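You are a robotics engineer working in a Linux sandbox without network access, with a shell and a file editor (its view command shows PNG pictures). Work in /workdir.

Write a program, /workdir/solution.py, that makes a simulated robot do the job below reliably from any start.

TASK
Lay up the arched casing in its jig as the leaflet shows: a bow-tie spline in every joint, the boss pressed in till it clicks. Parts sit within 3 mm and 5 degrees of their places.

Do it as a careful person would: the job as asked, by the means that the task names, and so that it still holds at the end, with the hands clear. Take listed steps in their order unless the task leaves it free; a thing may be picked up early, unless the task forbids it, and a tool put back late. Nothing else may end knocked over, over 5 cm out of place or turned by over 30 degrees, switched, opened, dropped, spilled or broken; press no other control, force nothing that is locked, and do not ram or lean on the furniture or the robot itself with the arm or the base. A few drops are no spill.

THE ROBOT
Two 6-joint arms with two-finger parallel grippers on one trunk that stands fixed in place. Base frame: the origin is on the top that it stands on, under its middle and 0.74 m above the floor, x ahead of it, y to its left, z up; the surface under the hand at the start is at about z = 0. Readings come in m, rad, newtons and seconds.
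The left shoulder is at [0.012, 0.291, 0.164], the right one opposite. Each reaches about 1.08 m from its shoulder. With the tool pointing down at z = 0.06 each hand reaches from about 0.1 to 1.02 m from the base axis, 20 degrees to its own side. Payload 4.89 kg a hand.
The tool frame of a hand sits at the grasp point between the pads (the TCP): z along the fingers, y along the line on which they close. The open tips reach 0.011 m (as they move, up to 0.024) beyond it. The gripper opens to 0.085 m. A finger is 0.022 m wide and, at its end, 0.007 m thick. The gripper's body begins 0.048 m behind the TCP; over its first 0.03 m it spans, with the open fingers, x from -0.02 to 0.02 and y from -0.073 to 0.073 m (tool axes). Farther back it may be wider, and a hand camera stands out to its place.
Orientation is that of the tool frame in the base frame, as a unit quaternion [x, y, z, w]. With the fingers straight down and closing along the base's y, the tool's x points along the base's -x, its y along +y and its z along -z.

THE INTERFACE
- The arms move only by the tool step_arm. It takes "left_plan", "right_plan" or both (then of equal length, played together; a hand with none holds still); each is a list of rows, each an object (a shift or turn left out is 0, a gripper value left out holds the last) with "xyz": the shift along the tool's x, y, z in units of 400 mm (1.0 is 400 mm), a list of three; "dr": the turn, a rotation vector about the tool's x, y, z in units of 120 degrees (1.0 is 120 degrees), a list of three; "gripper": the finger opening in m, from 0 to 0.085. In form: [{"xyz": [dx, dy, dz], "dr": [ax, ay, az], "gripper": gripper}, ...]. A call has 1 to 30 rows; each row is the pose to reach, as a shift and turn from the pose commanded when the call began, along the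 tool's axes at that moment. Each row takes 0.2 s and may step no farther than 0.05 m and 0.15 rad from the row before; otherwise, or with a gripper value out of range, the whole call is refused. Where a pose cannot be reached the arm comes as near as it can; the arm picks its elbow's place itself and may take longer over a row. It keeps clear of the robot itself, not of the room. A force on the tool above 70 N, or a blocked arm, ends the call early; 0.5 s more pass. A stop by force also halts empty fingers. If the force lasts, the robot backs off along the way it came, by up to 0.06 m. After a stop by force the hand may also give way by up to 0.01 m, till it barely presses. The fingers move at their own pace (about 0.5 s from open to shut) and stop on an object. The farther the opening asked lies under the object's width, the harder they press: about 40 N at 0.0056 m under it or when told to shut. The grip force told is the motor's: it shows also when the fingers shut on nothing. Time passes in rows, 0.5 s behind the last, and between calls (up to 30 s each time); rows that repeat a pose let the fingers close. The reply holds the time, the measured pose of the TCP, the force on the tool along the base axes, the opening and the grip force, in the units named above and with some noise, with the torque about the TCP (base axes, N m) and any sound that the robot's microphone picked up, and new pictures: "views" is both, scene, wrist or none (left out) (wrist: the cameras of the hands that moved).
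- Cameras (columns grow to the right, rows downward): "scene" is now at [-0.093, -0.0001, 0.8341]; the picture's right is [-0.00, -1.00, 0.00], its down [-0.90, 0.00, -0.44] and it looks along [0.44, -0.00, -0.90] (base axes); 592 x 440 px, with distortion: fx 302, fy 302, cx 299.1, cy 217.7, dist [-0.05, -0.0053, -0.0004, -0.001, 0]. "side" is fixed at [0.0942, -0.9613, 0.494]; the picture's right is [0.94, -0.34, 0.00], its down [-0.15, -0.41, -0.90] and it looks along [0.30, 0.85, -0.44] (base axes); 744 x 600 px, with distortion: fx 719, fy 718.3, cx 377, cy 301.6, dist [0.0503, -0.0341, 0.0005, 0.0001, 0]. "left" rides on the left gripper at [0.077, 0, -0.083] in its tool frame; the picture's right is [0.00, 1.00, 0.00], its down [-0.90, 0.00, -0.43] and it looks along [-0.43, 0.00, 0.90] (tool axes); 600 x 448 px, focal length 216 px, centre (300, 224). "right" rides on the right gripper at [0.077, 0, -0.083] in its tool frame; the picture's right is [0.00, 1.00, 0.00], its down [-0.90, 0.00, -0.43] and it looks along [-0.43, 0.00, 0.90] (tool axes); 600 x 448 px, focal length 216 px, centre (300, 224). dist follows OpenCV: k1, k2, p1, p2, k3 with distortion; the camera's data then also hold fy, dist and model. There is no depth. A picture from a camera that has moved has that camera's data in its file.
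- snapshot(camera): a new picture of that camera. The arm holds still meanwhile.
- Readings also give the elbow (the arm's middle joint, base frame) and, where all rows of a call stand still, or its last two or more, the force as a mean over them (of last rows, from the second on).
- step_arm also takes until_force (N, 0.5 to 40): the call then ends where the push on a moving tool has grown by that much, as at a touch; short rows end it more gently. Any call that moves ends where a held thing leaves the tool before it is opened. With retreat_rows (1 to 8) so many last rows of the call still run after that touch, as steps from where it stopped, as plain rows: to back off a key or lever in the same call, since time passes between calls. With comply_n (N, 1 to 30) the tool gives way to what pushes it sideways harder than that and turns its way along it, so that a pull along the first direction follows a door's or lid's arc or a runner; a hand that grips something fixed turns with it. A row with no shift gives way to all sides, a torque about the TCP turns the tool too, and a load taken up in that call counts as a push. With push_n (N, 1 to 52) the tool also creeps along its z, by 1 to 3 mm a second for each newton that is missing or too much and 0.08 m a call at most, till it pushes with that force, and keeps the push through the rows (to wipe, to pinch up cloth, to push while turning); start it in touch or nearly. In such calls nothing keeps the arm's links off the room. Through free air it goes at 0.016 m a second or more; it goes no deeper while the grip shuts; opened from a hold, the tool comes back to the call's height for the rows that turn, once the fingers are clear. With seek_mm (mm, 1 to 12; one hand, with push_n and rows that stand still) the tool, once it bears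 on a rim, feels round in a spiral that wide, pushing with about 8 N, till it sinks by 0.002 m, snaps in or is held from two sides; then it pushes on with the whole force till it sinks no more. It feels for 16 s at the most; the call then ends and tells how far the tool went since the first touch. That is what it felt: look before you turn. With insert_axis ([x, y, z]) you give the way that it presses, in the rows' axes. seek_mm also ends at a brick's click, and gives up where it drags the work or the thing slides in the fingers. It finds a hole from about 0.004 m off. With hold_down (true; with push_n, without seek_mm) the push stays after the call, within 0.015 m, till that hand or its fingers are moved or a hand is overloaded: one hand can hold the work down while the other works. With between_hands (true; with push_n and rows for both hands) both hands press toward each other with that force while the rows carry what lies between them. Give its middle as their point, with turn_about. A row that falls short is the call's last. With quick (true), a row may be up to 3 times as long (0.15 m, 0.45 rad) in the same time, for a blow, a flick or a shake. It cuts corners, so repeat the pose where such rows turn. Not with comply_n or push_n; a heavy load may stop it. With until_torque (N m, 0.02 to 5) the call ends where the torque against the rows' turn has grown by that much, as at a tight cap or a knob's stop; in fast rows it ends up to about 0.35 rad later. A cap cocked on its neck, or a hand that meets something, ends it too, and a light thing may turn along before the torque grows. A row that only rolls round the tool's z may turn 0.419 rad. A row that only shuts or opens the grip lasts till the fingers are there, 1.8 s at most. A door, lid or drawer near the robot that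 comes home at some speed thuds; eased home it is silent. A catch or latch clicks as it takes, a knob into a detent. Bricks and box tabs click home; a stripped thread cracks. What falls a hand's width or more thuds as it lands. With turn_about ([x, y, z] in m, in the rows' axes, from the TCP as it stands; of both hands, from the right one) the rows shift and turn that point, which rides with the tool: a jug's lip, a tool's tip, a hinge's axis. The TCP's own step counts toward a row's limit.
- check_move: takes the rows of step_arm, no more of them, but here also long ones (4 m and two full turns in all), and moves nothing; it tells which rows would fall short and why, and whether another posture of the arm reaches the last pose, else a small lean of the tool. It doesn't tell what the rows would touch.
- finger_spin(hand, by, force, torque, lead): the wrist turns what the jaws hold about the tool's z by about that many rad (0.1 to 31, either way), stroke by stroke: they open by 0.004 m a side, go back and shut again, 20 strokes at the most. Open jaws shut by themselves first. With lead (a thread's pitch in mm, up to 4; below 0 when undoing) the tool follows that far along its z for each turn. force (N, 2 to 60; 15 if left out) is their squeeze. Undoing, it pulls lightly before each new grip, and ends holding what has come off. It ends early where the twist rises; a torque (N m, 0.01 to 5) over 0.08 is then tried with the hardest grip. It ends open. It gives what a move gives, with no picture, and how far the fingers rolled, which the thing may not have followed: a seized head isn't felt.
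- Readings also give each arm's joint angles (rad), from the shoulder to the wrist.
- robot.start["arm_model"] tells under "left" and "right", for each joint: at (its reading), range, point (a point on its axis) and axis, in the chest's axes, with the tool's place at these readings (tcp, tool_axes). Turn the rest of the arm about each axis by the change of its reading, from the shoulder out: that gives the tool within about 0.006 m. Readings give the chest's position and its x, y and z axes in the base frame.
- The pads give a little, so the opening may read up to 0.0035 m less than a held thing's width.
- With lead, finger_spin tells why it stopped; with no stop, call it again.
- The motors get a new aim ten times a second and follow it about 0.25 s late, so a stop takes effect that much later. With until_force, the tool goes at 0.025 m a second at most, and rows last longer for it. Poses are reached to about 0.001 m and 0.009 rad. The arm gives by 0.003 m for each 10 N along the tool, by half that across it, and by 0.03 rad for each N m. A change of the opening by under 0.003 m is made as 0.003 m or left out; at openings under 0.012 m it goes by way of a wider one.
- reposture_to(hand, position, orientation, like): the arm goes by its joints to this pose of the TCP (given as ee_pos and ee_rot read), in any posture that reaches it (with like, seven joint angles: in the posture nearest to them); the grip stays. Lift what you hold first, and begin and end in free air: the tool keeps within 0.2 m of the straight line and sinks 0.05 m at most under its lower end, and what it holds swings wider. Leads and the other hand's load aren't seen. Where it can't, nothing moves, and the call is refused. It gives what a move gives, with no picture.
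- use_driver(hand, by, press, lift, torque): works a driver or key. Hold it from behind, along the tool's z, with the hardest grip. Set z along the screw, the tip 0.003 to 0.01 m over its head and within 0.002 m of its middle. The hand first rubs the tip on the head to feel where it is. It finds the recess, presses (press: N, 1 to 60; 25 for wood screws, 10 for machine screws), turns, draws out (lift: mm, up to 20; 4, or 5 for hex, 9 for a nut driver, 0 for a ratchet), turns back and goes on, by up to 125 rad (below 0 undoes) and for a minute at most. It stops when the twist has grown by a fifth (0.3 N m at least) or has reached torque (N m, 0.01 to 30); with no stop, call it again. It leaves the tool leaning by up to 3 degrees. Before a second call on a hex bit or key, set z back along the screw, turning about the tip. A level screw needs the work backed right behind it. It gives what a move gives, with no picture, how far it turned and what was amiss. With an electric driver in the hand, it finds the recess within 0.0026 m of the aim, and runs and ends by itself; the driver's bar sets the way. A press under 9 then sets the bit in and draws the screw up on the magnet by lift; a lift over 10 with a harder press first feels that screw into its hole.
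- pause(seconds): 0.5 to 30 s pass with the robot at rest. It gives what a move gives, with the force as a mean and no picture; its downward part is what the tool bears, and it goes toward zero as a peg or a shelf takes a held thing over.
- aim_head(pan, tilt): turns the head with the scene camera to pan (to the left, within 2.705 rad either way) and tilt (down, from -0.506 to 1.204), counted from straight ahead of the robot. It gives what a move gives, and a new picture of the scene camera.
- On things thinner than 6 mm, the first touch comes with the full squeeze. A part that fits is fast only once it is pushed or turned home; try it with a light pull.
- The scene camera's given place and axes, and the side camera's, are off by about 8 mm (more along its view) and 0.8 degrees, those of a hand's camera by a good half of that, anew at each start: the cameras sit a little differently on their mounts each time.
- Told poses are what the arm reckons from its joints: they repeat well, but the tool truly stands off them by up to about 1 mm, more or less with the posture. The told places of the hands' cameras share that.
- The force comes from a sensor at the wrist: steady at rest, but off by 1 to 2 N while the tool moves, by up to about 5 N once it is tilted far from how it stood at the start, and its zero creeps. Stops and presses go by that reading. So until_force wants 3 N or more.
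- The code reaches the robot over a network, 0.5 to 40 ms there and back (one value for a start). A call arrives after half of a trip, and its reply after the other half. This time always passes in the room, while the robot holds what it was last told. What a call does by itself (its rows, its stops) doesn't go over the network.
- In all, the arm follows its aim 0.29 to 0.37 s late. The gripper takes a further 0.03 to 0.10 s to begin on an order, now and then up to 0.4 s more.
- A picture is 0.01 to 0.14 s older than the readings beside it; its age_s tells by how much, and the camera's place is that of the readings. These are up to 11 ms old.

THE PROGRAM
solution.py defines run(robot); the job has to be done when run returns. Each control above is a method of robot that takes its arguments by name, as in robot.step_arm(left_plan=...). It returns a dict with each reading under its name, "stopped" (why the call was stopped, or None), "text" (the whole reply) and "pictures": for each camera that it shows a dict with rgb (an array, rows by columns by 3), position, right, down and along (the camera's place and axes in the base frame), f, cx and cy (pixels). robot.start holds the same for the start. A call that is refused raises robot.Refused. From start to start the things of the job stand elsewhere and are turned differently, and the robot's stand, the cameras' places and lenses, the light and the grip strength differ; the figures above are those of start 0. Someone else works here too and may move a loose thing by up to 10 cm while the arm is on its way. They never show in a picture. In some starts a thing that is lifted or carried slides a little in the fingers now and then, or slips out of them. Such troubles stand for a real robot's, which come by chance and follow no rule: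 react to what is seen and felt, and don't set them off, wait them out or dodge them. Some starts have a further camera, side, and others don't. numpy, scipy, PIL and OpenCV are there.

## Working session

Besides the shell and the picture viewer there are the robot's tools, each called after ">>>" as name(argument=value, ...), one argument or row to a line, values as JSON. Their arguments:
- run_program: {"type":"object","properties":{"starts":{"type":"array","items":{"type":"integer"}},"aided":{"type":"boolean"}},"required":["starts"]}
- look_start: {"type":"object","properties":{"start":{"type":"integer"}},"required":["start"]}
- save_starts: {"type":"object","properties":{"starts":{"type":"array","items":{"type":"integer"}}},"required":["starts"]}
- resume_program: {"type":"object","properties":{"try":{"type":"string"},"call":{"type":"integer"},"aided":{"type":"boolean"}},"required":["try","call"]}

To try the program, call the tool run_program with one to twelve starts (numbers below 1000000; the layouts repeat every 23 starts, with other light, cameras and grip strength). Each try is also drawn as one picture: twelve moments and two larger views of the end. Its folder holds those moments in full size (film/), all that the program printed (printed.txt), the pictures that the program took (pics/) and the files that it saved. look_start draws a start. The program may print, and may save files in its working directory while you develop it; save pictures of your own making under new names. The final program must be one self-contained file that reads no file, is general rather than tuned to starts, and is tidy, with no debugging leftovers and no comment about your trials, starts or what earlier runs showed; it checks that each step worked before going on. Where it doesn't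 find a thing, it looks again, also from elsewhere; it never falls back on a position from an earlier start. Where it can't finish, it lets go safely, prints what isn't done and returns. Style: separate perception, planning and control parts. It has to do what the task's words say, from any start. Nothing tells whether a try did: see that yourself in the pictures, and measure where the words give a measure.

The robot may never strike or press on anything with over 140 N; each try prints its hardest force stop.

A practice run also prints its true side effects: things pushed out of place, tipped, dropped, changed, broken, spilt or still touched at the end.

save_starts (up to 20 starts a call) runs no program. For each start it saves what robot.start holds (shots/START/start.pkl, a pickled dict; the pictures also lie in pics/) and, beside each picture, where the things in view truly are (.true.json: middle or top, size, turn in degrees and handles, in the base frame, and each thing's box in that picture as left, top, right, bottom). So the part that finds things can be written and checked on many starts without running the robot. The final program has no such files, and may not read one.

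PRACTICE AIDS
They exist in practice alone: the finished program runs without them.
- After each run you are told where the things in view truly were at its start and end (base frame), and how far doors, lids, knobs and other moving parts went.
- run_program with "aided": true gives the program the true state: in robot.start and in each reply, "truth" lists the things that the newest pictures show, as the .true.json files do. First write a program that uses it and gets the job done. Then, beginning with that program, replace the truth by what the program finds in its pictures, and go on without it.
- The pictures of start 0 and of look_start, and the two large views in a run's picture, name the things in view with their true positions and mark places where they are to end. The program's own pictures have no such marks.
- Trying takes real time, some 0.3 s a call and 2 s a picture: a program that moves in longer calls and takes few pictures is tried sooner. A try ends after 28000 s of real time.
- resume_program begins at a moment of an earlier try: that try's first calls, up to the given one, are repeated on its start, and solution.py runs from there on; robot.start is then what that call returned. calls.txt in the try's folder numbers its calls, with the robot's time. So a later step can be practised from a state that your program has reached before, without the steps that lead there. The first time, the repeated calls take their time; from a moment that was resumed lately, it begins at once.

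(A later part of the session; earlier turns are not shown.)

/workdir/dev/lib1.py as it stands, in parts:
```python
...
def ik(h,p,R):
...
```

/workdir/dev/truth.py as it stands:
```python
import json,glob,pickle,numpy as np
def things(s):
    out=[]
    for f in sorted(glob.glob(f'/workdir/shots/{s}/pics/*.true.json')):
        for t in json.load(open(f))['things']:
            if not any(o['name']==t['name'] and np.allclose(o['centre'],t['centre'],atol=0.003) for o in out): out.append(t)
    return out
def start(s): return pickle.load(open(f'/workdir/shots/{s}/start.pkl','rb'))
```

View /workdir/view/b.png

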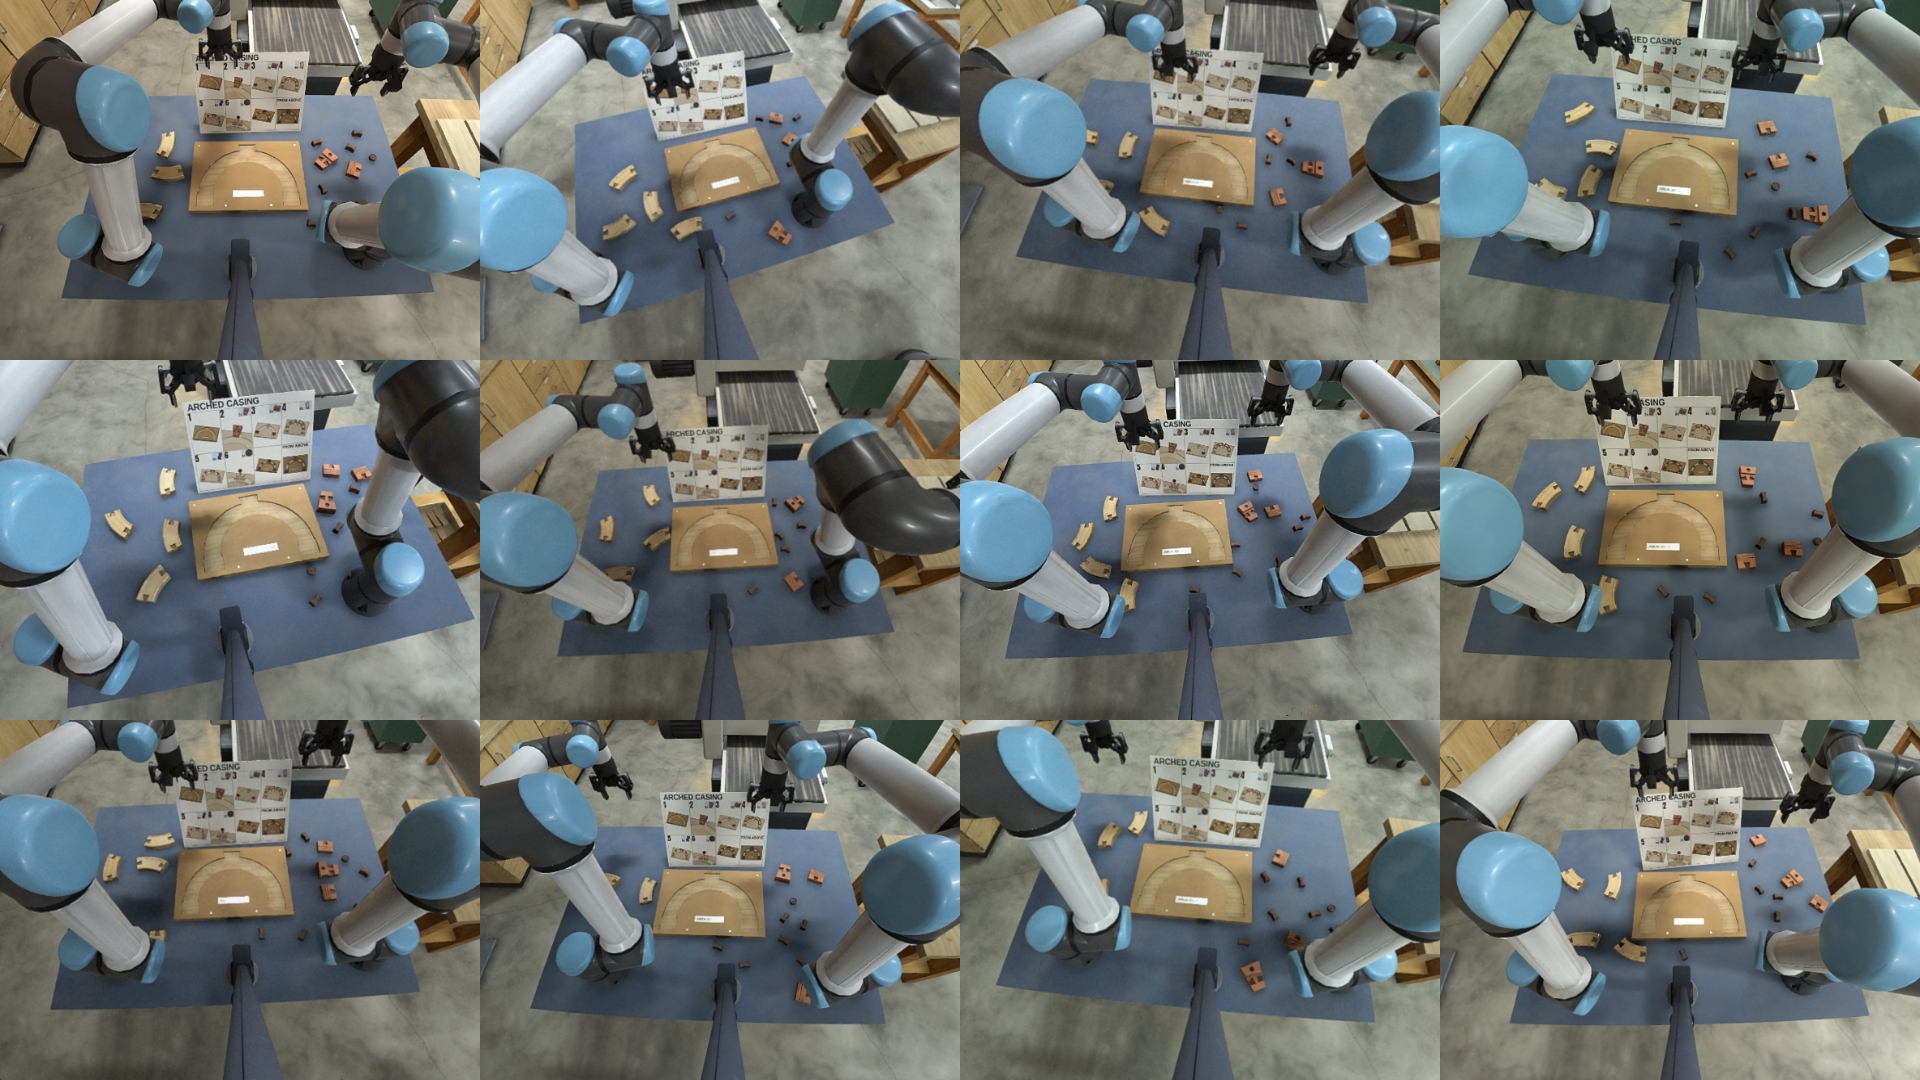

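View /workdir/view/layouts.png

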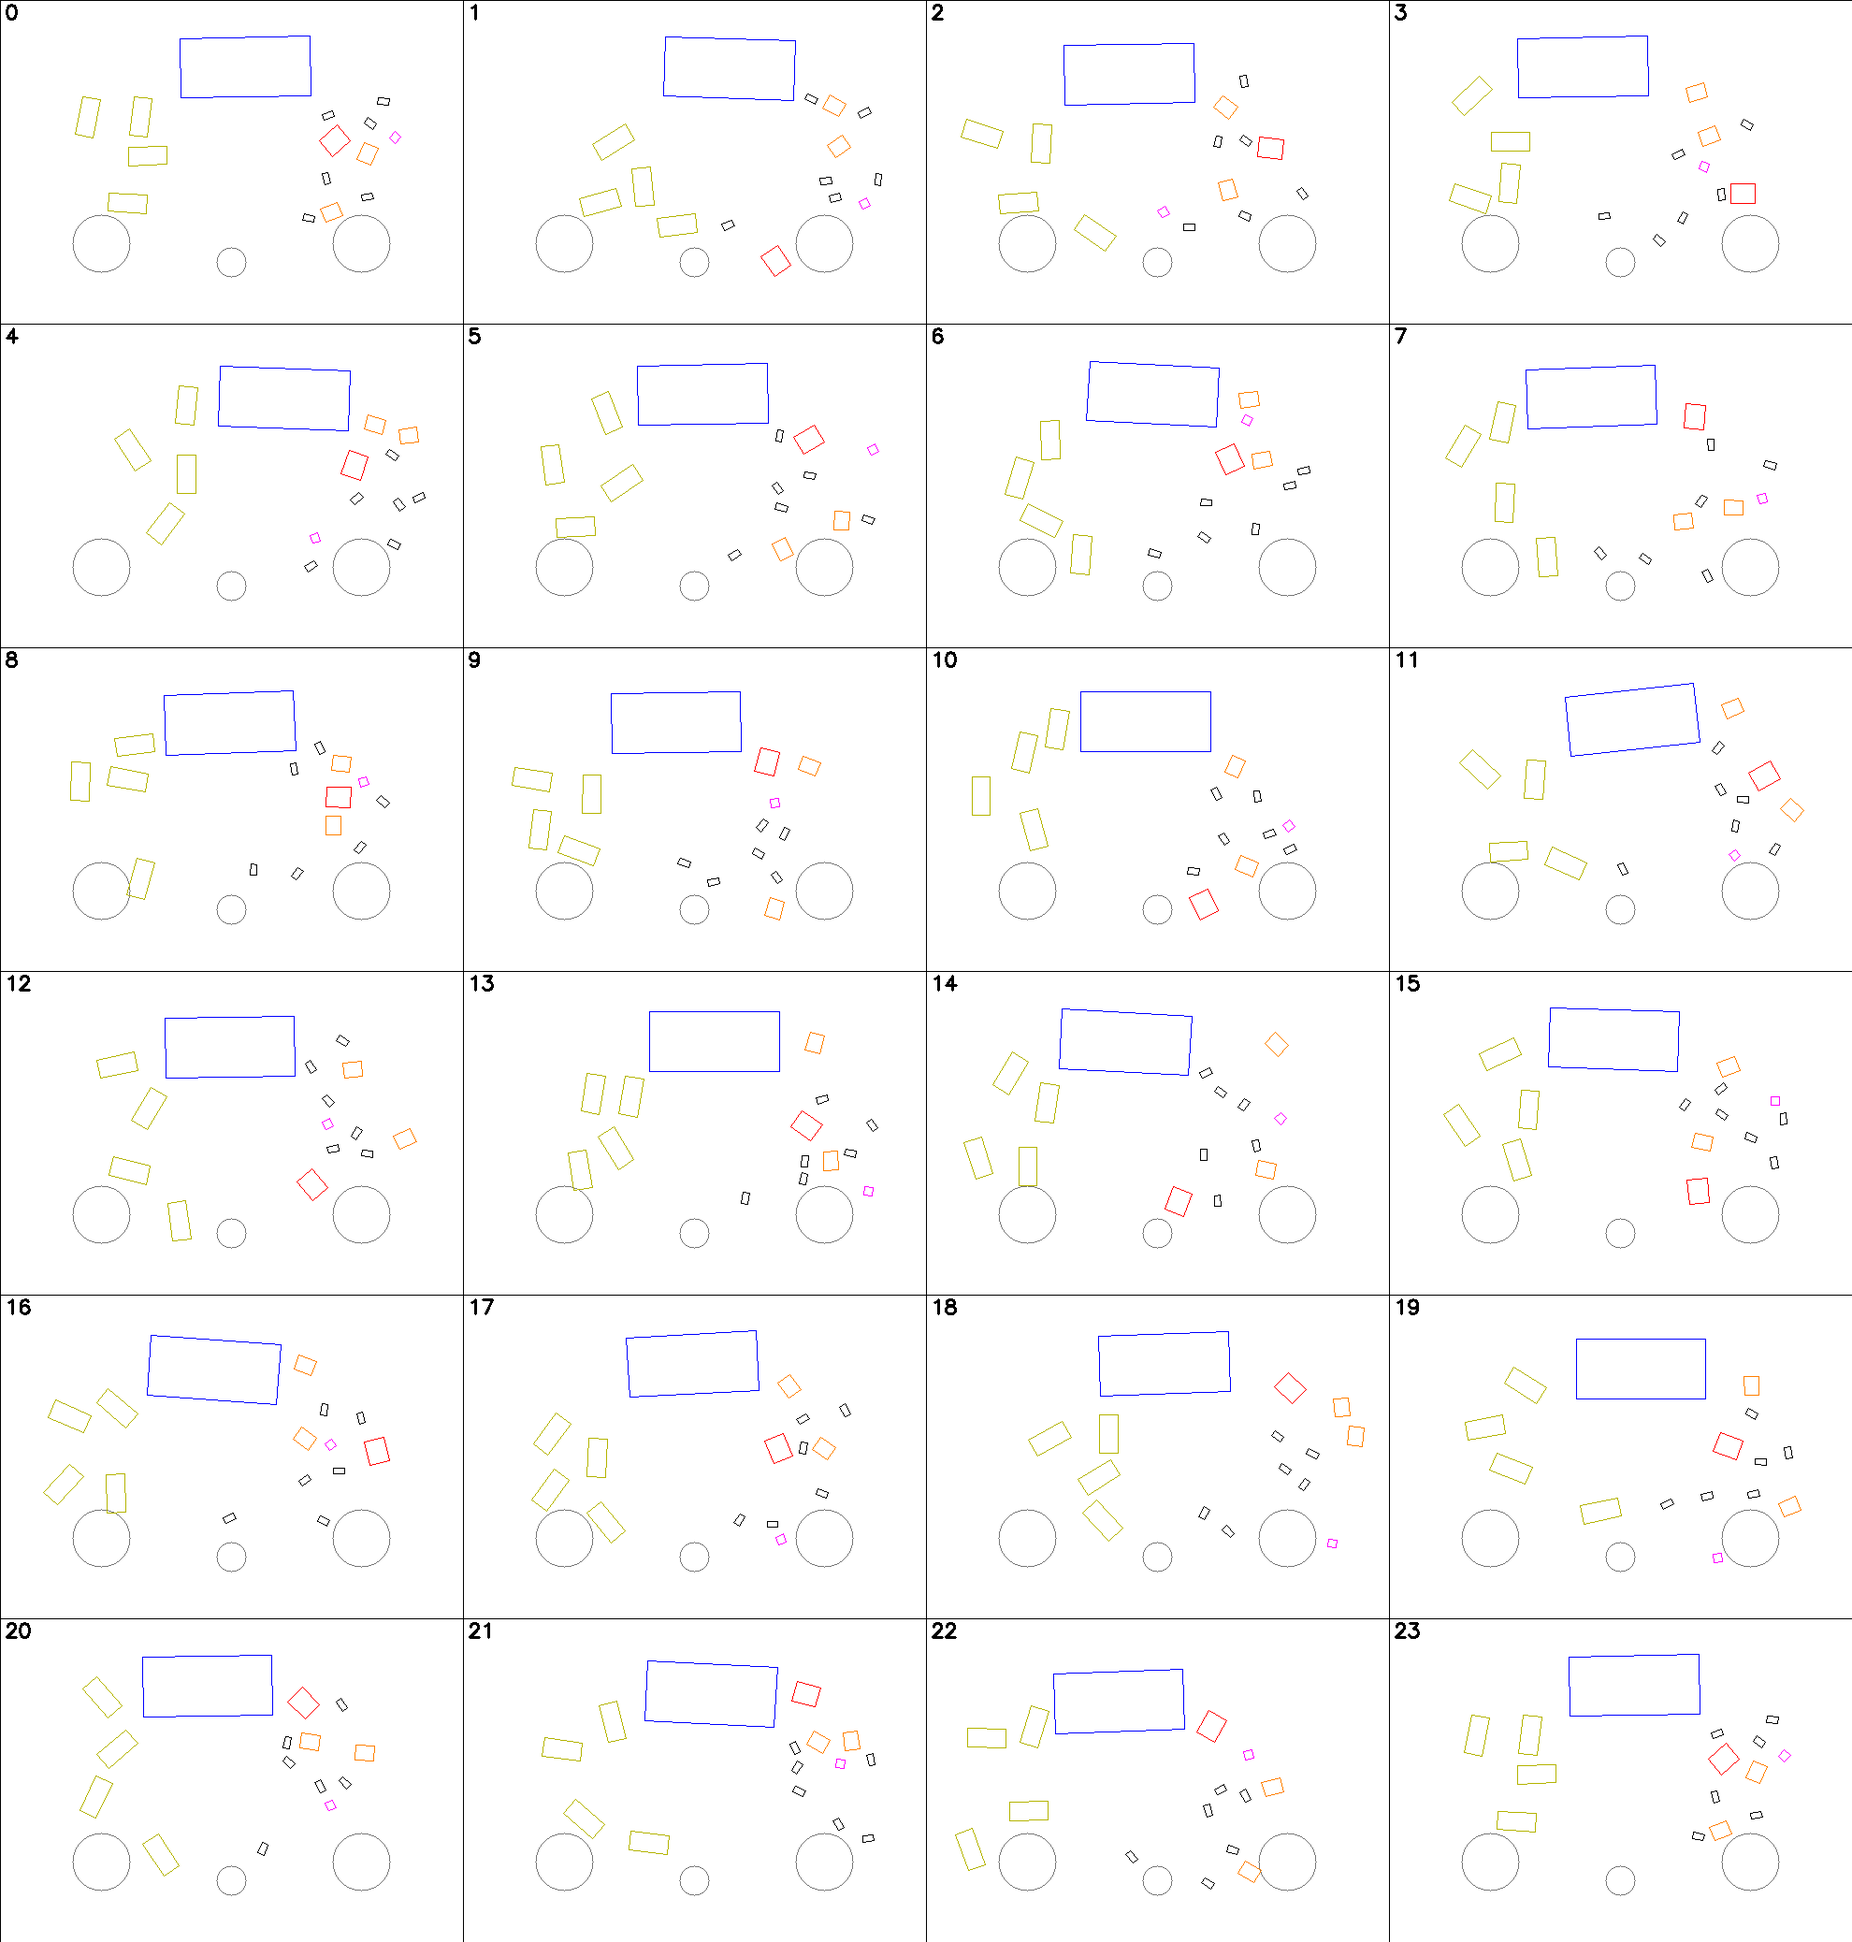

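```bash
cd /workdir/dev; cat > col.py <<'E'
from truth import *
import cv2
np.set_printoptions(precision=2,suppress=True,linewidth=200)
rows={}
for s in range(40):
    st=start(s); T=things(s)
    for cam in ('scene','left','right'):
        p=st['pictures'][cam]; im=cv2.GaussianBlur(p['rgb'].astype(np.float32),(0,0),0.8); w=np.log((im[...,0]+6)/(im[...,2]+6)); g=np.log((im[...,0]+6)/(im[...,1]+6))
        def px(P):
            d=np.array(P)-p['position']; z=d@p['along']; u=(p['cx']+p['f']*(d@p['right'])/z).round().astype(int); v=(p['cy']+p['f']*(d@p['down'])/z).round().astype(int)
            ok=(z>0.05)&(u>0)&(u<im.shape[1])&(v>0)&(v<(250 if cam!='scene' else 440)); return v[ok],u[ok]
        X,Y=np.meshgrid(np.arange(0,.7,.01),np.arange(-.6,.6,.01)); v,u=px(np.c_[X.ravel(),Y.ravel(),X.ravel()*0]); x=w[v,u]
        if len(x)<200: continue
        x=x[x<-0.1]
        if len(x)<100: continue
        m=np.median(x); rows.setdefault(cam+' table',[]).append([m,*(np.percentile(x,[2,90,97])-m)])
        if cam=='scene': continue
        for t in T:
            if t['name'][:3] in('lea','glu'): continue
            v,u=px([np.array(t['centre'])+[0,0,.008]])
            if len(v): rows.setdefault(t['name'][:3],[]).append([w[v,u][0]-m,g[v,u][0],im[v,u][0].mean()])
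for k,v in rows.items(): print(k,len(v),np.percentile(v,[0,5,50,95,100],axis=0).T.round(2).tolist())
E
python col.py; python -c "
import cv2,numpy as np
from truth import *
ims=[]
for s in range(24,40):
    im=start(s)['pictures']['right']['rgb']; f=cv2.GaussianBlur(im.astype(np.float32),(0,0),0.8); w=np.log((f[...,0]+6)/(f[...,2]+6))
    ims.append(cv2.resize(im[:,:,::-1],(400,298)))
cv2.imwrite('../view/a.png',np.vstack([np.hstack(ims[i:i+4]) for i in (0,4,8,12)]))
"
```

```text
scene table 40 [[-0.41, -0.38, -0.28, -0.17, -0.12], [-0.27, -0.26, -0.24, -0.21, -0.19], [0.02, 0.05, 0.06, 0.25, 0.26], [0.02, 0.06, 0.12, 0.27, 0.28]]
left table 40 [[-0.43, -0.41, -0.27, -0.17, -0.15], [-0.1, -0.1, -0.08, -0.08, -0.06], [0.04, 0.04, 0.05, 0.08, 0.33], [0.05, 0.06, 0.08, 0.27, 0.33]]
cur 80 [[0.32, 0.53, 0.68, 0.81, 0.84], [-0.0, 0.03, 0.12, 0.19, 0.25], [93.93, 126.2, 176.68, 222.95, 245.19]]
right table 40 [[-0.41, -0.37, -0.27, -0.16, -0.15], [-0.22, -0.08, -0.06, -0.05, -0.04], [0.03, 0.03, 0.04, 0.07, 0.14], [0.04, 0.05, 0.07, 0.22, 0.23]]
tap 22 [[0.7, 0.74, 0.87, 0.95, 0.95], [0.25, 0.26, 0.34, 0.41, 0.42], [77.06, 88.87, 138.22, 157.54, 163.93]]
ree 55 [[0.33, 0.35, 0.87, 1.14, 1.35], [-0.06, 0.04, 0.32, 0.43, 0.58], [39.02, 47.95, 137.26, 188.52, 201.48]]
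bow 121 [[0.01, 0.21, 0.65, 0.83, 1.06], [-0.14, 0.0, 0.22, 0.29, 0.42], [16.67, 39.12, 85.6, 126.57, 158.56]]
rou 23 [[0.59, 0.59, 0.66, 0.88, 0.92], [0.18, 0.18, 0.24, 0.3, 0.31], [45.23, 51.75, 79.31, 115.5, 126.68]]
```

View /workdir/view/a.png

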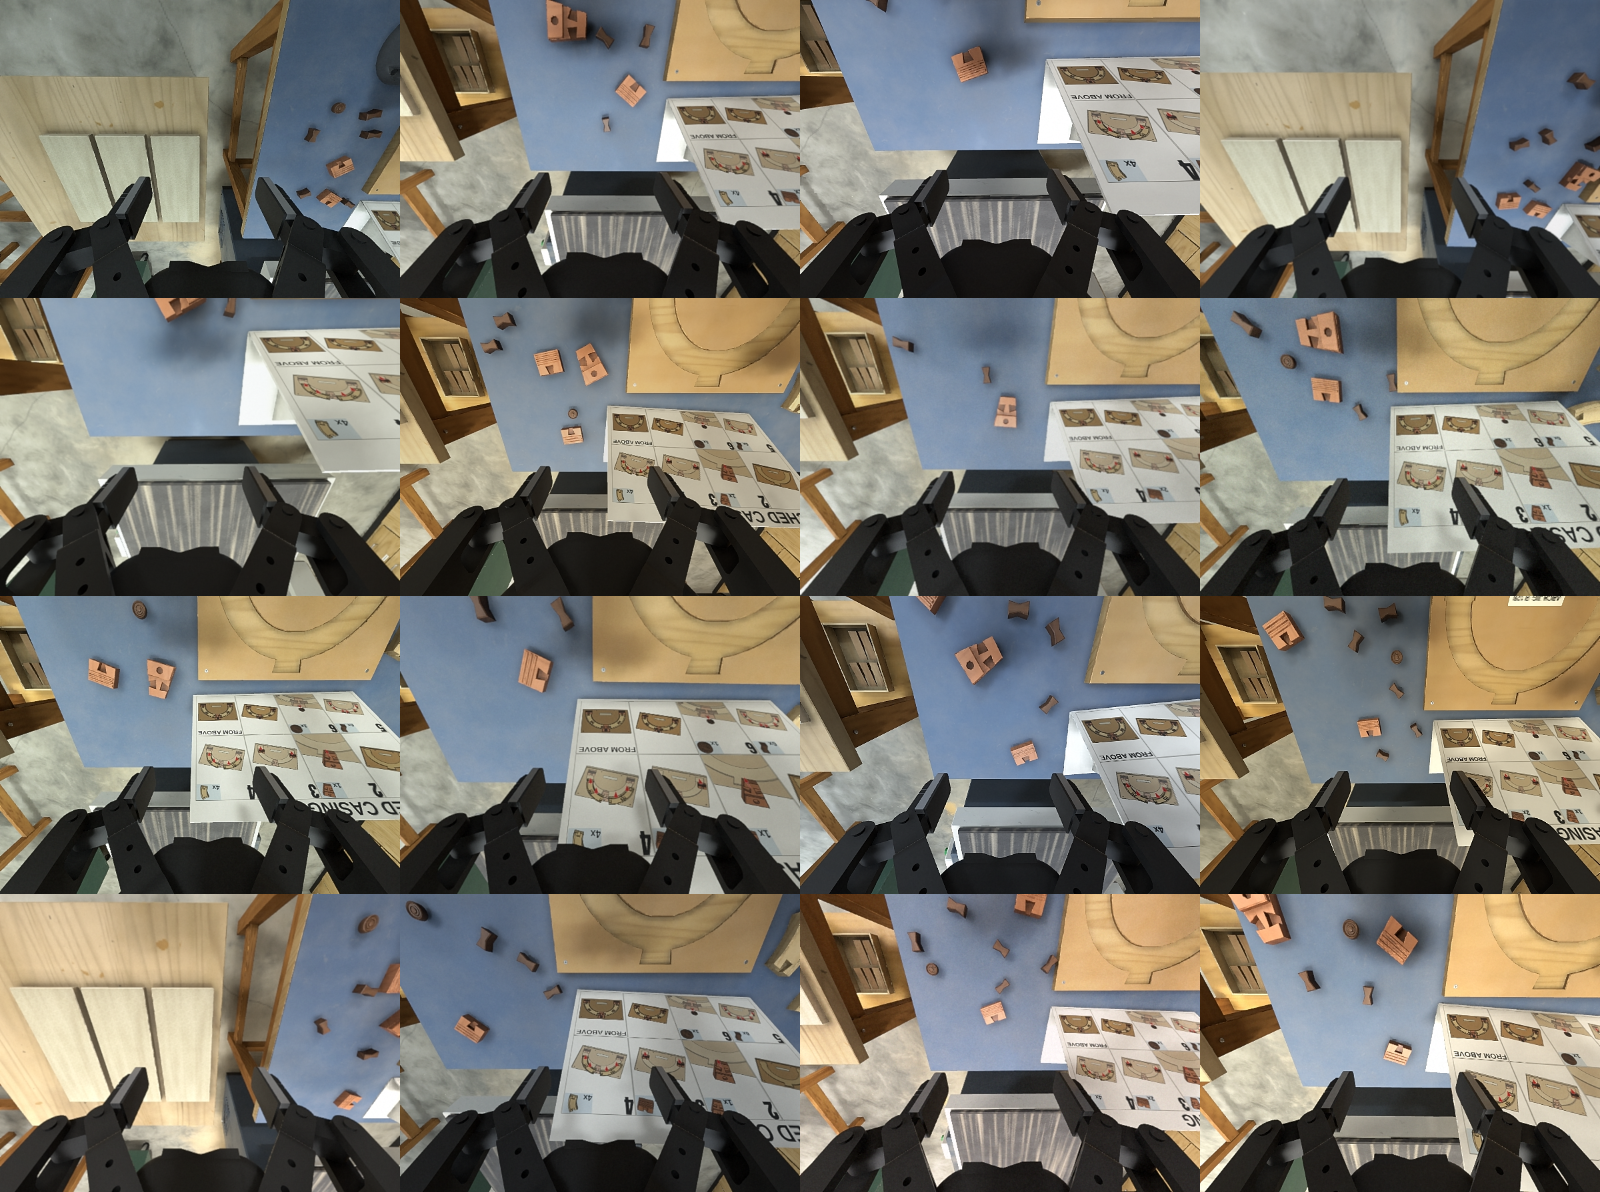

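```bash
mkdir -p /workdir/src; cd /workdir/src; cat > 10_shapes.py <<'E'
"""Lay up the arched casing in its jig: keystone, imposts, segments, splines and boss, in the leaflet's order.

The file has five parts: models of the things and of the robot, perception, planning, control, and the job.
Lengths are in metres, angles in radians, and poses are 4x4 matrices in the base frame.
"""
import itertools
from collections import namedtuple

import cv2
import numpy as np
from numpy.linalg import inv, norm
from scipy.spatial.transform import Rotation

HANDS = ("right", "left")
UP = np.array([0.0, 0.0, 1.0])
DEG = np.pi / 180


# ======================================================================================================
# Models: geometry, the things of the job, the robot
# ======================================================================================================

def rigid(shift=(0, 0, 0), turn=(0, 0, 0)):
    """The pose with this translation and rotation vector."""
    pose = np.eye(4)
    pose[:3, :3] = cv2.Rodrigues(np.array(turn, float))[0]
    pose[:3, 3] = shift
    return pose


def flat(x=0.0, y=0.0, z=0.0, yaw=0.0):
    return rigid((x, y, z), (0, 0, yaw))


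def moved(pose, shift):
    pose = pose.copy()
    pose[..., :3, 3] += shift
    return pose


def apply(pose, points):
    return points @ pose[..., :3, :3].swapaxes(-1, -2) + pose[..., None, :3, 3]


def unit(vectors):
    return vectors / np.maximum(norm(vectors, axis=-1, keepdims=True), 1e-12)


def turn_between(a, b):
    """The rotation vector from pose a to pose b, in a's axes."""
    return Rotation.from_matrix(a[:3, :3].T @ b[:3, :3]).as_rotvec()


def blend(a, b, share):
    return moved(a, share * (b[:3, 3] - a[:3, 3])) @ rigid(turn=share * turn_between(a, b))


def arc(radius, start, end, pieces):
    angles = np.linspace(start, end, pieces + 1)
    return radius * np.c_[np.cos(angles), np.sin(angles)]


def mirrored(outline):
    return (np.asarray(outline) * [-1, 1])[::-1]


def both_sides(half):
    return np.vstack([half, mirrored(half)])


def widened(outline, by):
    """A counter-clockwise outline with its sides moved outward."""
    sides = unit(np.roll(outline, -1, 0) - outline)
    after = np.c_[sides[:, 1], -sides[:, 0]]
    before = np.roll(after, 1, 0)
    return outline + by * (after + before) / (1 + (after * before).sum(1))[:, None]


def at_height(outline, z):
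    return np.c_[outline, np.full(len(outline), z)]


def rim(outline, z, closed=True):
    corners = at_height(outline, z)
    edges = np.stack([corners, np.roll(corners, -1, 0)], 1)
    return edges if closed else edges[:-1]


def posts(corners, low, high):
    return np.stack([at_height(corners, low), at_height(corners, high)], 1)


def block(outline, low, high):
    return np.vstack([at_height(outline, low), at_height(outline, high)])


def box(low, high):
    return np.array(list(itertools.product(*zip(low, high))), float)


def fill(image, points, value):
    """Paint the convex hull of some pixel coordinates."""
    hull = cv2.convexHull(np.clip(points, -5000, 5000).astype(np.float32))
    cv2.fillConvexPoly(image, np.round(hull * 16).astype(np.int32), value, shift=4)


# A way to hold a part: the point between the pads, the closing line's angle, the width, how awkward it is.
Grip = namedtuple("Grip", "centre angle width cost")


class Shape:
    """A rigid thing in its own frame, standing on z = 0.

    edges: its visible edges; layers: (outline, bottom, top), later ones replacing earlier ones;
    blocks: convex pieces that cover it; turns: the yaws that leave it alike; rests: the other ways
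    it can lie; sunk: how much of it ends up hidden in its place.
    """
    CELL = 0.00025

    def __init__(self, name, edges, layers, blocks, grips=(), turns=(0,), rests=(), sunk=0.0):
        self.name, self.edges, self.blocks = name, np.vstack(edges), blocks
        self.grips, self.turns, self.sunk = grips, turns, sunk
        self.corners = np.vstack(blocks)
        self.low, self.high = self.corners.min(0), self.corners.max(0)
        self.centre = (self.low + self.high) / 2
        self.radius = norm(self.corners - self.centre, axis=1).max()
        self.rests = [np.eye(4)] + [self._resting(turn) for turn in rests]
        columns, rows = ((self.high - self.low)[:2] / self.CELL).astype(int) + 5
        self.bottom, self.top = np.full((2, rows, columns), -1, np.float32)
        for outline, bottom, top in layers:
            cells = np.round(self._cells(outline) * 16).astype(np.int32)
            cv2.fillPoly(self.bottom, [cells], float(bottom), shift=4)
            cv2.fillPoly(self.top, [cells], float(top), shift=4)
        self.top = cv2.erode(self.top, np.ones((3, 3), np.uint8))

    def _cells(self, points):
        return (points[..., :2] - self.low[:2]) / self.CELL + 2

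    def _resting(self, turn):
        pose = rigid(turn=turn)
        corners = apply(pose, self.corners)
        return moved(pose, -np.r_[apply(pose, self.centre[None])[0, :2], corners[:, 2].min()])

    def hides(self, points, eye):
        """Which points this shape hides from the eye, all given in its frame."""
        rays = unit(eye - points) + 1e-9
        ends = (np.stack([self.low, self.high])[:, None] - points) / rays
        enter, leave = np.maximum(ends.min(0).max(1), 0.0008), ends.max(0).min(1)
        near = np.flatnonzero(enter < leave)
        steps = enter[near, None] + (leave - enter)[near, None] * np.linspace(0, 1, 30) ** 1.5
        probes = points[near, None] + rays[near, None] * steps[..., None]
        column, row = np.moveaxis(np.round(self._cells(probes)).astype(int), -1, 0)
        inside = (probes[..., 2] < self.top[row, column] - 0.0002) & (probes[..., 2] > self.bottom[row, column] + 0.0002)
        hidden = np.zeros(len(points), bool)
        hidden[near] = inside.any(1)
        return hidden


JIG_TOP, JIG_FLOOR = 0.024, 0.018
INNER, MIDDLE, OUTER = 0.128, 0.154, 0.180
THICK, POCKET_FLOOR, HEAD_TOP = 0.022, 0.012, 0.030
KEY_ANGLE, SEGMENT_ANGLE = 9 * DEG, 40.5 * DEG
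KEY_MIDDLE, HOLE_MIDDLE = 0.1656, 0.1885
BOSS_STEM = 0.009


def pocket(mouth, inward):
    """The outline of a half bow-tie that starts at mouth and runs at the angle inward."""
    along = np.array([np.cos(inward), np.sin(inward)])
    across = np.array([along[1], -along[0]])
    return mouth + np.array([[0.006, 0], [0.0105, 0.0184], [-0.0105, 0.0184], [-0.006, 0]]) @ [across, along]


def make_jig():
    plate = both_sides([[0.21, -0.0662], [0.21, 0.222]])
    inner, outer = INNER - 0.0005, OUTER + 0.0005
    recess = both_sides(np.vstack([
        arc(inner, np.arcsin(0.126 / inner), 0.004, 16),
        [[0.1235, 0.0005], [0.1235, -0.0485], [0.1845, -0.0485], [0.1845, 0.0005]],
        arc(outer, 0.004, np.arccos(0.029 / outer), 16), [[0.033, 0.2055]]]))
    mouth = widened(recess, 0.0006)
    return Shape("jig", [rim(plate, JIG_TOP), rim(plate, 0), rim(mouth, JIG_TOP - 0.0003), rim(recess, JIG_FLOOR)],
                 [(plate, 0, JIG_TOP), (mouth, 0, JIG_FLOOR)], [block(plate, 0, JIG_TOP)])


def make_keystone():
    def side(distance):
        return np.array([distance * np.tan(KEY_ANGLE) + 0.0001, distance - KEY_MIDDLE])

    foot, neck, crown = side(0.1262), side(0.1724), side(0.2053)
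    notch = pocket(side(MIDDLE * np.cos(KEY_ANGLE)), np.pi - KEY_ANGLE)
    body, head = both_sides([foot, crown]), both_sides([neck, crown])
    flank = np.vstack([foot, notch[::-1], neck])
    hole = arc(0.0075, np.pi / 8, 2 * np.pi + np.pi / 8, 8)[:-1] + [0, HOLE_MIDDLE - KEY_MIDDLE]
    edges = [rim(np.vstack([mirrored(flank), flank]), THICK - 0.0004, False), rim(head, HEAD_TOP - 0.0011),
             rim(widened(head, -0.0015), HEAD_TOP + 0.0004), rim(hole, HEAD_TOP + 0.0004), rim(body, 0.0007),
             rim(notch, POCKET_FLOOR), rim(mirrored(notch), POCKET_FLOOR),
             posts(body[[0, 3]], 0.001, THICK - 0.001), posts(body[1:3], 0.001, HEAD_TOP - 0.001)]
    layers = [(body, 0, THICK - 0.0004), (head, 0, HEAD_TOP - 0.0011), (widened(head, -0.0015), 0, HEAD_TOP),
              (hole, 0, 0.02), (notch, 0, POCKET_FLOOR), (mirrored(notch), 0, POCKET_FLOOR)]
    grips = [Grip((0, 0, 0.012), np.pi / 2, 0.0788, 0), Grip((0, 0.006, 0.012), 0, 0.058, 2)]
    return Shape("keystone", edges, layers, [block(body, 0, THICK), block(head, 0, HEAD_TOP)], grips,
                 sunk=JIG_TOP - JIG_FLOOR)


def make_impost():
    body = both_sides([[0.03, -0.024], [0.03, 0.024]])
    notch = pocket(np.array([0, 0.024]), -np.pi / 2)
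    edges = [rim(np.vstack([body[:2], notch[::-1], body[2:]]), THICK), rim(widened(body, -0.0005), 0.0005),
             rim(notch, POCKET_FLOOR), posts(body, 0.001, THICK - 0.001), posts(notch, POCKET_FLOOR, THICK - 0.001)]
    grips = [Grip((0, 0, 0.011), 0, 0.060, 0), Grip((0, 0, 0.011), np.pi / 2, 0.048, 0.2)]
    return Shape("impost", edges, [(body, 0, THICK), (notch, 0, POCKET_FLOOR)], [block(body, 0, THICK)], grips,
                 sunk=JIG_TOP - JIG_FLOOR)


def make_segment():
    end = (np.pi - SEGMENT_ANGLE) / 2
    outer, inner = (arc(radius, end, np.pi - end, 6) - [0, MIDDLE] for radius in (OUTER + 0.0002, INNER))
    notch = pocket((outer[0] + inner[0]) / 2, end + np.pi / 2)
    body, face = np.vstack([outer, inner[::-1]]), np.vstack([inner[0], notch[::-1], outer[0]])
    edges = [rim(np.vstack([face, outer[1:-1], mirrored(face), inner[-2:0:-1]]), THICK - 0.0002), rim(body, 0.001),
             rim(notch, POCKET_FLOOR), rim(mirrored(notch), POCKET_FLOOR),
             posts(body[[0, 6, 7, 13]], 0.001, THICK - 0.001)]
    layers = [(body, 0, THICK - 0.0002), (notch, 0, POCKET_FLOOR), (mirrored(notch), 0, POCKET_FLOOR)]
    blocks = [block(np.vstack([outer[k:k + 2], inner[k:k + 2]]), 0, THICK) for k in range(6)]
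    grips = [Grip((MIDDLE * np.sin(a), MIDDLE * (np.cos(a) - 1), 0.011), np.pi / 2 - a, 0.0525, abs(a) / (4 * DEG))
             for a in np.linspace(-1, 1, 5) * SEGMENT_ANGLE / 3]
    return Shape("segment", edges, layers, blocks, grips, sunk=JIG_TOP - JIG_FLOOR)


def make_spline():
    body = both_sides([[0.01, -0.018], [0.0056, 0], [0.01, 0.018]])
    edges = [rim(body, 0.023), rim(body, 0.0005), posts(body, 0.001, 0.022)]
    blocks = [block(body[[0, 1, 4, 5]], 0, 0.024), block(body[1:5], 0, 0.024)]
    grips = [Grip((0, 0, 0.012), np.pi / 2, 0.036, 0), Grip((0, 0, 0.012), 0, 0.0166, 1)]
    return Shape("spline", edges, [(body, 0, 0.023)], blocks, grips, turns=(0, np.pi),
                 rests=[(0, np.pi / 2, 0), (np.pi / 2, 0, 0)], sunk=THICK - POCKET_FLOOR)


def make_boss():
    cap, stem = arc(0.0139, 0, 2 * np.pi, 12)[:-1], arc(0.0065, 0, 2 * np.pi, 8)[:-1]
    grips = [Grip((0, 0, 0.014), angle, 0.027, 0) for angle in np.arange(6) * np.pi / 6]
    return Shape("boss", [rim(cap, 0.0192), rim(cap, BOSS_STEM), rim(stem, 0.0005)],
                 [(cap, BOSS_STEM, 0.0192), (stem, 0, 0.0192)],
                 [block(cap, BOSS_STEM, 0.0196), block(stem, 0, BOSS_STEM)], grips,
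                 turns=np.arange(12) * np.pi / 6, sunk=BOSS_STEM)


def make_leaflet():
    corners = np.array([[x, y, z] for x in (-0.21, 0.21) for y, z in ((0, 0), (0.177, 0.265), (0.193, 0))])
    return Shape("leaflet", [corners[[[0, 1], [1, 4], [4, 3], [3, 0]]]], [], [corners])


JIG, LEAFLET = make_jig(), make_leaflet()
KEYSTONE, IMPOST, SEGMENT, SPLINE, BOSS = make_keystone(), make_impost(), make_segment(), make_spline(), make_boss()
PART_SHAPES = (SEGMENT, KEYSTONE, IMPOST, SPLINE, BOSS)


class Thing:
    """A shape at a pose."""

    def __init__(self, shape, pose):
        self.shape, self.pose = shape, pose

    @property
    def middle(self):
        return apply(self.pose, self.shape.centre[None])[0]

    @property
    def blocks(self):
        return [apply(self.pose, corners) for corners in self.shape.blocks]


class Slot:
    """A place in the jig (pose in the jig's frame), and the part that sits there, if one does."""

    def __init__(self, name, shape, pose):
        self.name, self.shape, self.pose, self.part = name, shape, pose, None


def make_slots():
    """The places in the leaflet's order."""
    def on_arch(angle, z):
        return flat(MIDDLE * np.cos(angle), MIDDLE * np.sin(angle), z, angle - np.pi / 2)

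    slots = [Slot("keystone", KEYSTONE, flat(0, KEY_MIDDLE, JIG_FLOOR))]
    slots += [Slot(f"{hand} impost", IMPOST, flat(x, -0.024, JIG_FLOOR)) for hand, x in zip(HANDS, (MIDDLE, -MIDDLE))]
    for k, angle in enumerate(np.array([0.5, 1.5, -0.5, -1.5]) * SEGMENT_ANGLE):
        slots.append(Slot(f"segment {k + 1}", SEGMENT, on_arch(angle % np.pi, JIG_FLOOR)))
    for k, angle in enumerate(np.r_[np.arange(3) * SEGMENT_ANGLE, np.pi - np.arange(3)[::-1] * SEGMENT_ANGLE]):
        slots.append(Slot(f"spline {k + 1}", SPLINE, on_arch(angle, JIG_FLOOR + POCKET_FLOOR) @ flat(yaw=np.pi / 2)))
    return slots + [Slot("boss", BOSS, flat(0, HOLE_MIDDLE, JIG_FLOOR + HEAD_TOP - BOSS_STEM))]


E
cat > 20_robot.py <<'E'
# An arm's posture is given by six numbers that stay well-behaved when they are interpolated: the shoulder's
# pan, the TCP's reach along the arm's plane, the TCP's height, the wrist's pitch, its yaw, and the tool's roll.
# The left arm is the mirror image of the right one.
ARM_BASE = np.array([0.06, -0.42, 0.164])
UPPER_ARM, FOREARM, WRIST_OFFSET, WRIST_LINK, TOOL_LENGTH = 0.425, 0.392, 0.134, 0.1, 0.242
JOINT_LOW = np.array([-2.93, -1.6, 0.3, -1.1, 0.3, -3.0])
JOINT_HIGH = np.array([2.93, 1.9, 2.84, 4.7, 2.84, 3.0])
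SIDE = {"right": np.array([1.0, 1.0, 1.0]), "left": np.array([1.0, -1.0, 1.0])}
CAMERA_IN_TOOL = np.array([[0, -0.9026, -0.4305, 0.077], [1, 0, 0, 0], [0, -0.4305, 0.9026, -0.083], [0, 0, 0, 1]])
WIDEST, PAD_HALF_WIDTH = 0.085, 0.011
MAST_BLOCKS = [block(arc(0.05, 0, 2 * np.pi, 12), 0, 0.045), box((-0.09, -0.027, 0), (0.065, 0.027, 0.1))]
MAST_STRUT = np.array([[-0.05, 0, 0.08], [-0.12, 0, 0.84]]), 0.04


def arm_foot(hand):
    return ARM_BASE * SIDE[hand] * [1, 1, 0]


def _sided(hand, pose):
    flip = np.r_[SIDE[hand], 1]
    return pose * flip * flip[:, None]


def posture_for(hand, tools):
    """The postures that put the tool at these poses (not numbers where there is none)."""
    tools = _sided(hand, tools)
    x, z, tcp = tools[..., :3, 0], tools[..., :3, 2], tools[..., :3, 3] - ARM_BASE
    wrist = tcp - TOOL_LENGTH * z
    with np.errstate(invalid="ignore"):
        pan = np.arctan2(wrist[..., 1], wrist[..., 0]) - np.arcsin(WRIST_OFFSET / norm(wrist[..., :2], axis=-1))
    out = np.stack([np.cos(pan), np.sin(pan), 0 * pan], -1)
    pitch = np.arctan2(-(z * out).sum(-1), -z[..., 2])
    back = np.sin(pitch)[..., None] * UP - np.cos(pitch)[..., None] * out
    yaw = np.arccos(np.clip((z * np.cross(UP, out)).sum(-1), -1, 1))
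    roll = np.arctan2((x * np.cross(z, back)).sum(-1), (x * back).sum(-1))
    return np.stack([pan, (tcp * out).sum(-1), tools[..., 2, 3], pitch, yaw, roll], -1)


class Arm:
    """One arm in a batch of postures: its tool poses, its joint angles, and its links as capsules."""
    LINKS = ("base", "shoulder", "upper arm", "forearm", "wrist 1", "wrist 2", "wrist 3", "gripper",
             "camera", "knuckles", "finger 1", "finger 2")
    RADII = np.array([0.06, 0.04, 0.05, 0.038, 0.04, 0.04, 0.04, 0.04, 0.0, 0.031, 0.014, 0.014])

    def __init__(self, hand, postures, gap=WIDEST):
        self.hand, self.gap = hand, gap
        pan, reach, height, pitch, yaw, roll = np.atleast_2d(postures).T[..., None]
        out = np.hstack([np.cos(pan), np.sin(pan), 0 * pan])
        side = np.cross(UP, out)
        forward = np.cos(pitch) * out - np.sin(pitch) * UP
        z = np.cos(yaw) * side - np.sin(yaw) * (np.sin(pitch) * out + np.cos(pitch) * UP)
        x = -np.cos(roll) * forward - np.sin(roll) * np.cross(z, forward)
        y = np.cross(z, x)
        tcp = ARM_BASE * [1, 1, 0] + reach * out + (WRIST_OFFSET + TOOL_LENGTH * np.cos(yaw)) * side + height * UP
        wrist3 = tcp - TOOL_LENGTH * z
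        wrist2 = wrist3 - WRIST_LINK * forward
        ahead, above = ((wrist2 - ARM_BASE) * out).sum(1, keepdims=True), wrist2[:, 2:] - ARM_BASE[2]
        with np.errstate(invalid="ignore"):
            bend = np.arccos((ahead ** 2 + above ** 2 - UPPER_ARM ** 2 - FOREARM ** 2) / (2 * UPPER_ARM * FOREARM))
        lean = np.arctan2(ahead, above) - np.arctan2(FOREARM * np.sin(bend), UPPER_ARM + FOREARM * np.cos(bend))
        self.joints = np.hstack([pan, lean, bend, lean + bend - pitch, yaw, roll])
        self.reachable = ((self.joints > JOINT_LOW) & (self.joints < JOINT_HIGH)).all(1)
        tools = np.tile(np.eye(4), (len(tcp), 1, 1))
        tools[:, :3] = np.stack([x, y, z, tcp], -1)
        self.tools = _sided(hand, tools)

        shoulder, upper = ARM_BASE + 0.138 * side, np.sin(lean) * out + np.cos(lean) * UP
        elbow, wrist1 = shoulder + UPPER_ARM * upper - 0.131 * side, wrist2 - 0.127 * side
        base, spread = ARM_BASE + 0 * tcp, (np.reshape(gap, (-1, 1)) / 2 + 0.008) * y
        camera, knuckles = tcp + 0.098 * x - 0.102 * z, tcp - 0.053 * z
        links = [(base - 0.1 * UP, base + 0.02 * UP), (shoulder - 0.1 * side, shoulder + 0.02 * side),
                 (shoulder, shoulder + 0.4 * upper), (elbow, wrist1), (wrist1 - 0.02 * side, wrist1 + 0.12 * side),
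                 (wrist2 - 0.01 * forward, wrist2 + 0.11 * forward), (wrist3 - 0.02 * z, wrist3 + 0.06 * z),
                 (tcp - 0.15 * z, tcp - 0.095 * z), (camera - 0.01 * y, camera + 0.01 * y),
                 (knuckles - spread, knuckles + spread),
                 (tcp + spread - 0.03 * z, tcp + spread), (tcp - spread - 0.03 * z, tcp - spread)]
        self.links = np.nan_to_num(np.moveaxis(np.array(links), 2, 0) * SIDE[hand])


def tip_reach(gap):
    """How far the fingertips stand out beyond the TCP at an opening."""
    return np.interp(gap, [0, 0.02, 0.036, 0.05, 0.06, 0.075, 0.085],
                     [0.024, 0.0242, 0.0229, 0.0211, 0.019, 0.0148, 0.0108])


def gripper_boxes(gap):
    """The gripper as boxes (low corner, high corner) in the tool's frame: pads first, the camera last."""
    inside, tip = gap / 2, tip_reach(gap)
    finger = [((-PAD_HALF_WIDTH, inside, tip - 0.038), (PAD_HALF_WIDTH, inside + 0.007, tip)),
              ((-0.0135, inside + 0.002, tip - 0.055), (0.0135, inside + 0.018, tip - 0.028)),
              ((-0.0195, inside + 0.002, -0.09), (0.0195, inside + 0.032, tip - 0.044))]
    boxes = [np.array(corners) * [1, side, 1] for corners in finger for side in (1, -1)]
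    palm = [((-0.022, -0.045, -0.09), (0.022, 0.045, -0.046)), ((-0.038, -0.038, -0.16), (0.038, 0.038, -0.06)),
            ((0.04, -0.026, -0.125), (0.11, 0.026, -0.074))]
    return boxes + [np.array(corners) for corners in palm]


def robot_blocks(arm, camera):
    """Convex pieces that cover an arm as the named camera sees it."""
    boxes = gripper_boxes(arm.gap)[:-1 if camera == arm.hand else None]
    blocks = [apply(arm.tools[0], box(*corners)) for corners in boxes]
    ball = unit(np.vstack([box((-1, -1, -1), (1, 1, 1)), np.eye(3), -np.eye(3)]))
    for ends, radius in zip(arm.links[0], (0.08, 0.085, 0.085, 0.07, 0.06, 0.06, 0.055)):
        blocks.append(np.vstack([end + radius * ball for end in ends]))
    return blocks + [block(arm_foot(arm.hand)[:2] + arc(0.082, 0, 2 * np.pi, 12), 0, 0.1)]


E
cat > /workdir/build.sh <<'E'
#!/bin/bash
# build.sh [dev]: join the sections into solution.py (dev adds the recorder)
cd /workdir
cat src/[1-8]*.py > dev/sol.py
cp dev/sol.py solution.py
[ "$1" = dev ] && cat src/9*.py >> solution.py
exit 0
E
chmod +x /workdir/build.sh; cd /workdir; cat src/[1-8]*.py > dev/sol.py; cd dev; python -c "
from sol import *
import lib1,truth
for s in (0,1,5):
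  st=truth.start(s)
  for h in HANDS:
    T=np.eye(4);T[:3,:3]=Rotation.from_quat(st[h+'_ee_rot']).as_matrix();T[:3,3]=st[h+'_ee_pos']
    a=Arm(h,posture_for(h,T)); print(a.joints.round(3),st[h+'_joint angles'],abs(a.tools[0]-T).max(),a.reachable)
T=rigid((.3,.2,.1),(2.6,.7,.3)); a=Arm('left',posture_for('left',T)); print(a.joints,lib1.ik('left',T[:3,3],T[:3,:3]),abs(a.tools[0]-T).max(),a.links.shape)
for s in make_slots(): print(s.name,s.pose[:3,3].round(4),np.degrees(np.arctan2(s.pose[1,0],s.pose[0,0])).round(2))
"
```

```text
[[-0.26  -0.289  1.905  1.619  1.574 -0.262]] [-0.262, -0.29, 0.0, 1.906, 1.618, 1.573, -0.262] 4.440892098500626e-16 [ True]
[[0.355 0.452 1.264 1.716 1.571 0.355]] [0.356, 0.452, 0.0, 1.264, 1.717, 1.571, 0.356] 1.1102230246251565e-16 [ True]
[[-1.545  0.041  1.556  1.598  1.571 -1.545]] [-1.546, 0.042, 0.0, 1.555, 1.597, 1.571, -1.546] 1.1102230246251565e-16 [ True]
[[0.578 0.221 1.465 1.687 1.571 0.58 ]] [0.578, 0.222, 0.0, 1.464, 1.686, 1.571, 0.579] 1.1102230246251565e-16 [ True]
[[-1.396 -0.372  1.859  1.489  1.571 -1.394]] [-1.395, -0.37, 0.0, 1.857, 1.487, 1.571, -1.395] 2.220446049250313e-16 [ True]
[[0.194 0.048 1.748 1.796 1.571 0.194]] [0.194, 0.049, 0.0, 1.747, 1.798, 1.571, 0.194] 1.1102230246251565e-16 [ True]
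[[ 0.01147828 -0.6132895   2.81432948  2.54312098  1.21969853 -2.54286884]] [ 0.01147828 -0.6132895   2.81432948  2.54312098  1.21969853 -2.54286884] 4.440892098500626e-16 (1, 12, 2, 3)
keystone [0.     0.1656 0.018 ] 0.0
right impost [ 0.154 -0.024  0.018] 0.0
left impost [-0.154 -0.024  0.018] 0.0
segment 1 [0.1445 0.0533 0.018 ] -69.75
segment 2 [0.0752 0.1344 0.018 ] -29.25
segment 3 [-0.1445  0.0533  0.018 ] 69.75
segment 4 [-0.0752  0.1344  0.018 ] 29.25
spline 1 [0.154 0.    0.03 ] 0.0
spline 2 [0.1171 0.1    0.03  ] 40.5
spline 3 [0.0241 0.1521 0.03  ] 81.0
spline 4 [-0.0241  0.1521  0.03  ] 99.0
spline 5 [-0.1171  0.1     0.03  ] 139.5
spline 6 [-0.154  0.     0.03 ] 180.0
boss [0.     0.1885 0.039 ] 0.0
```

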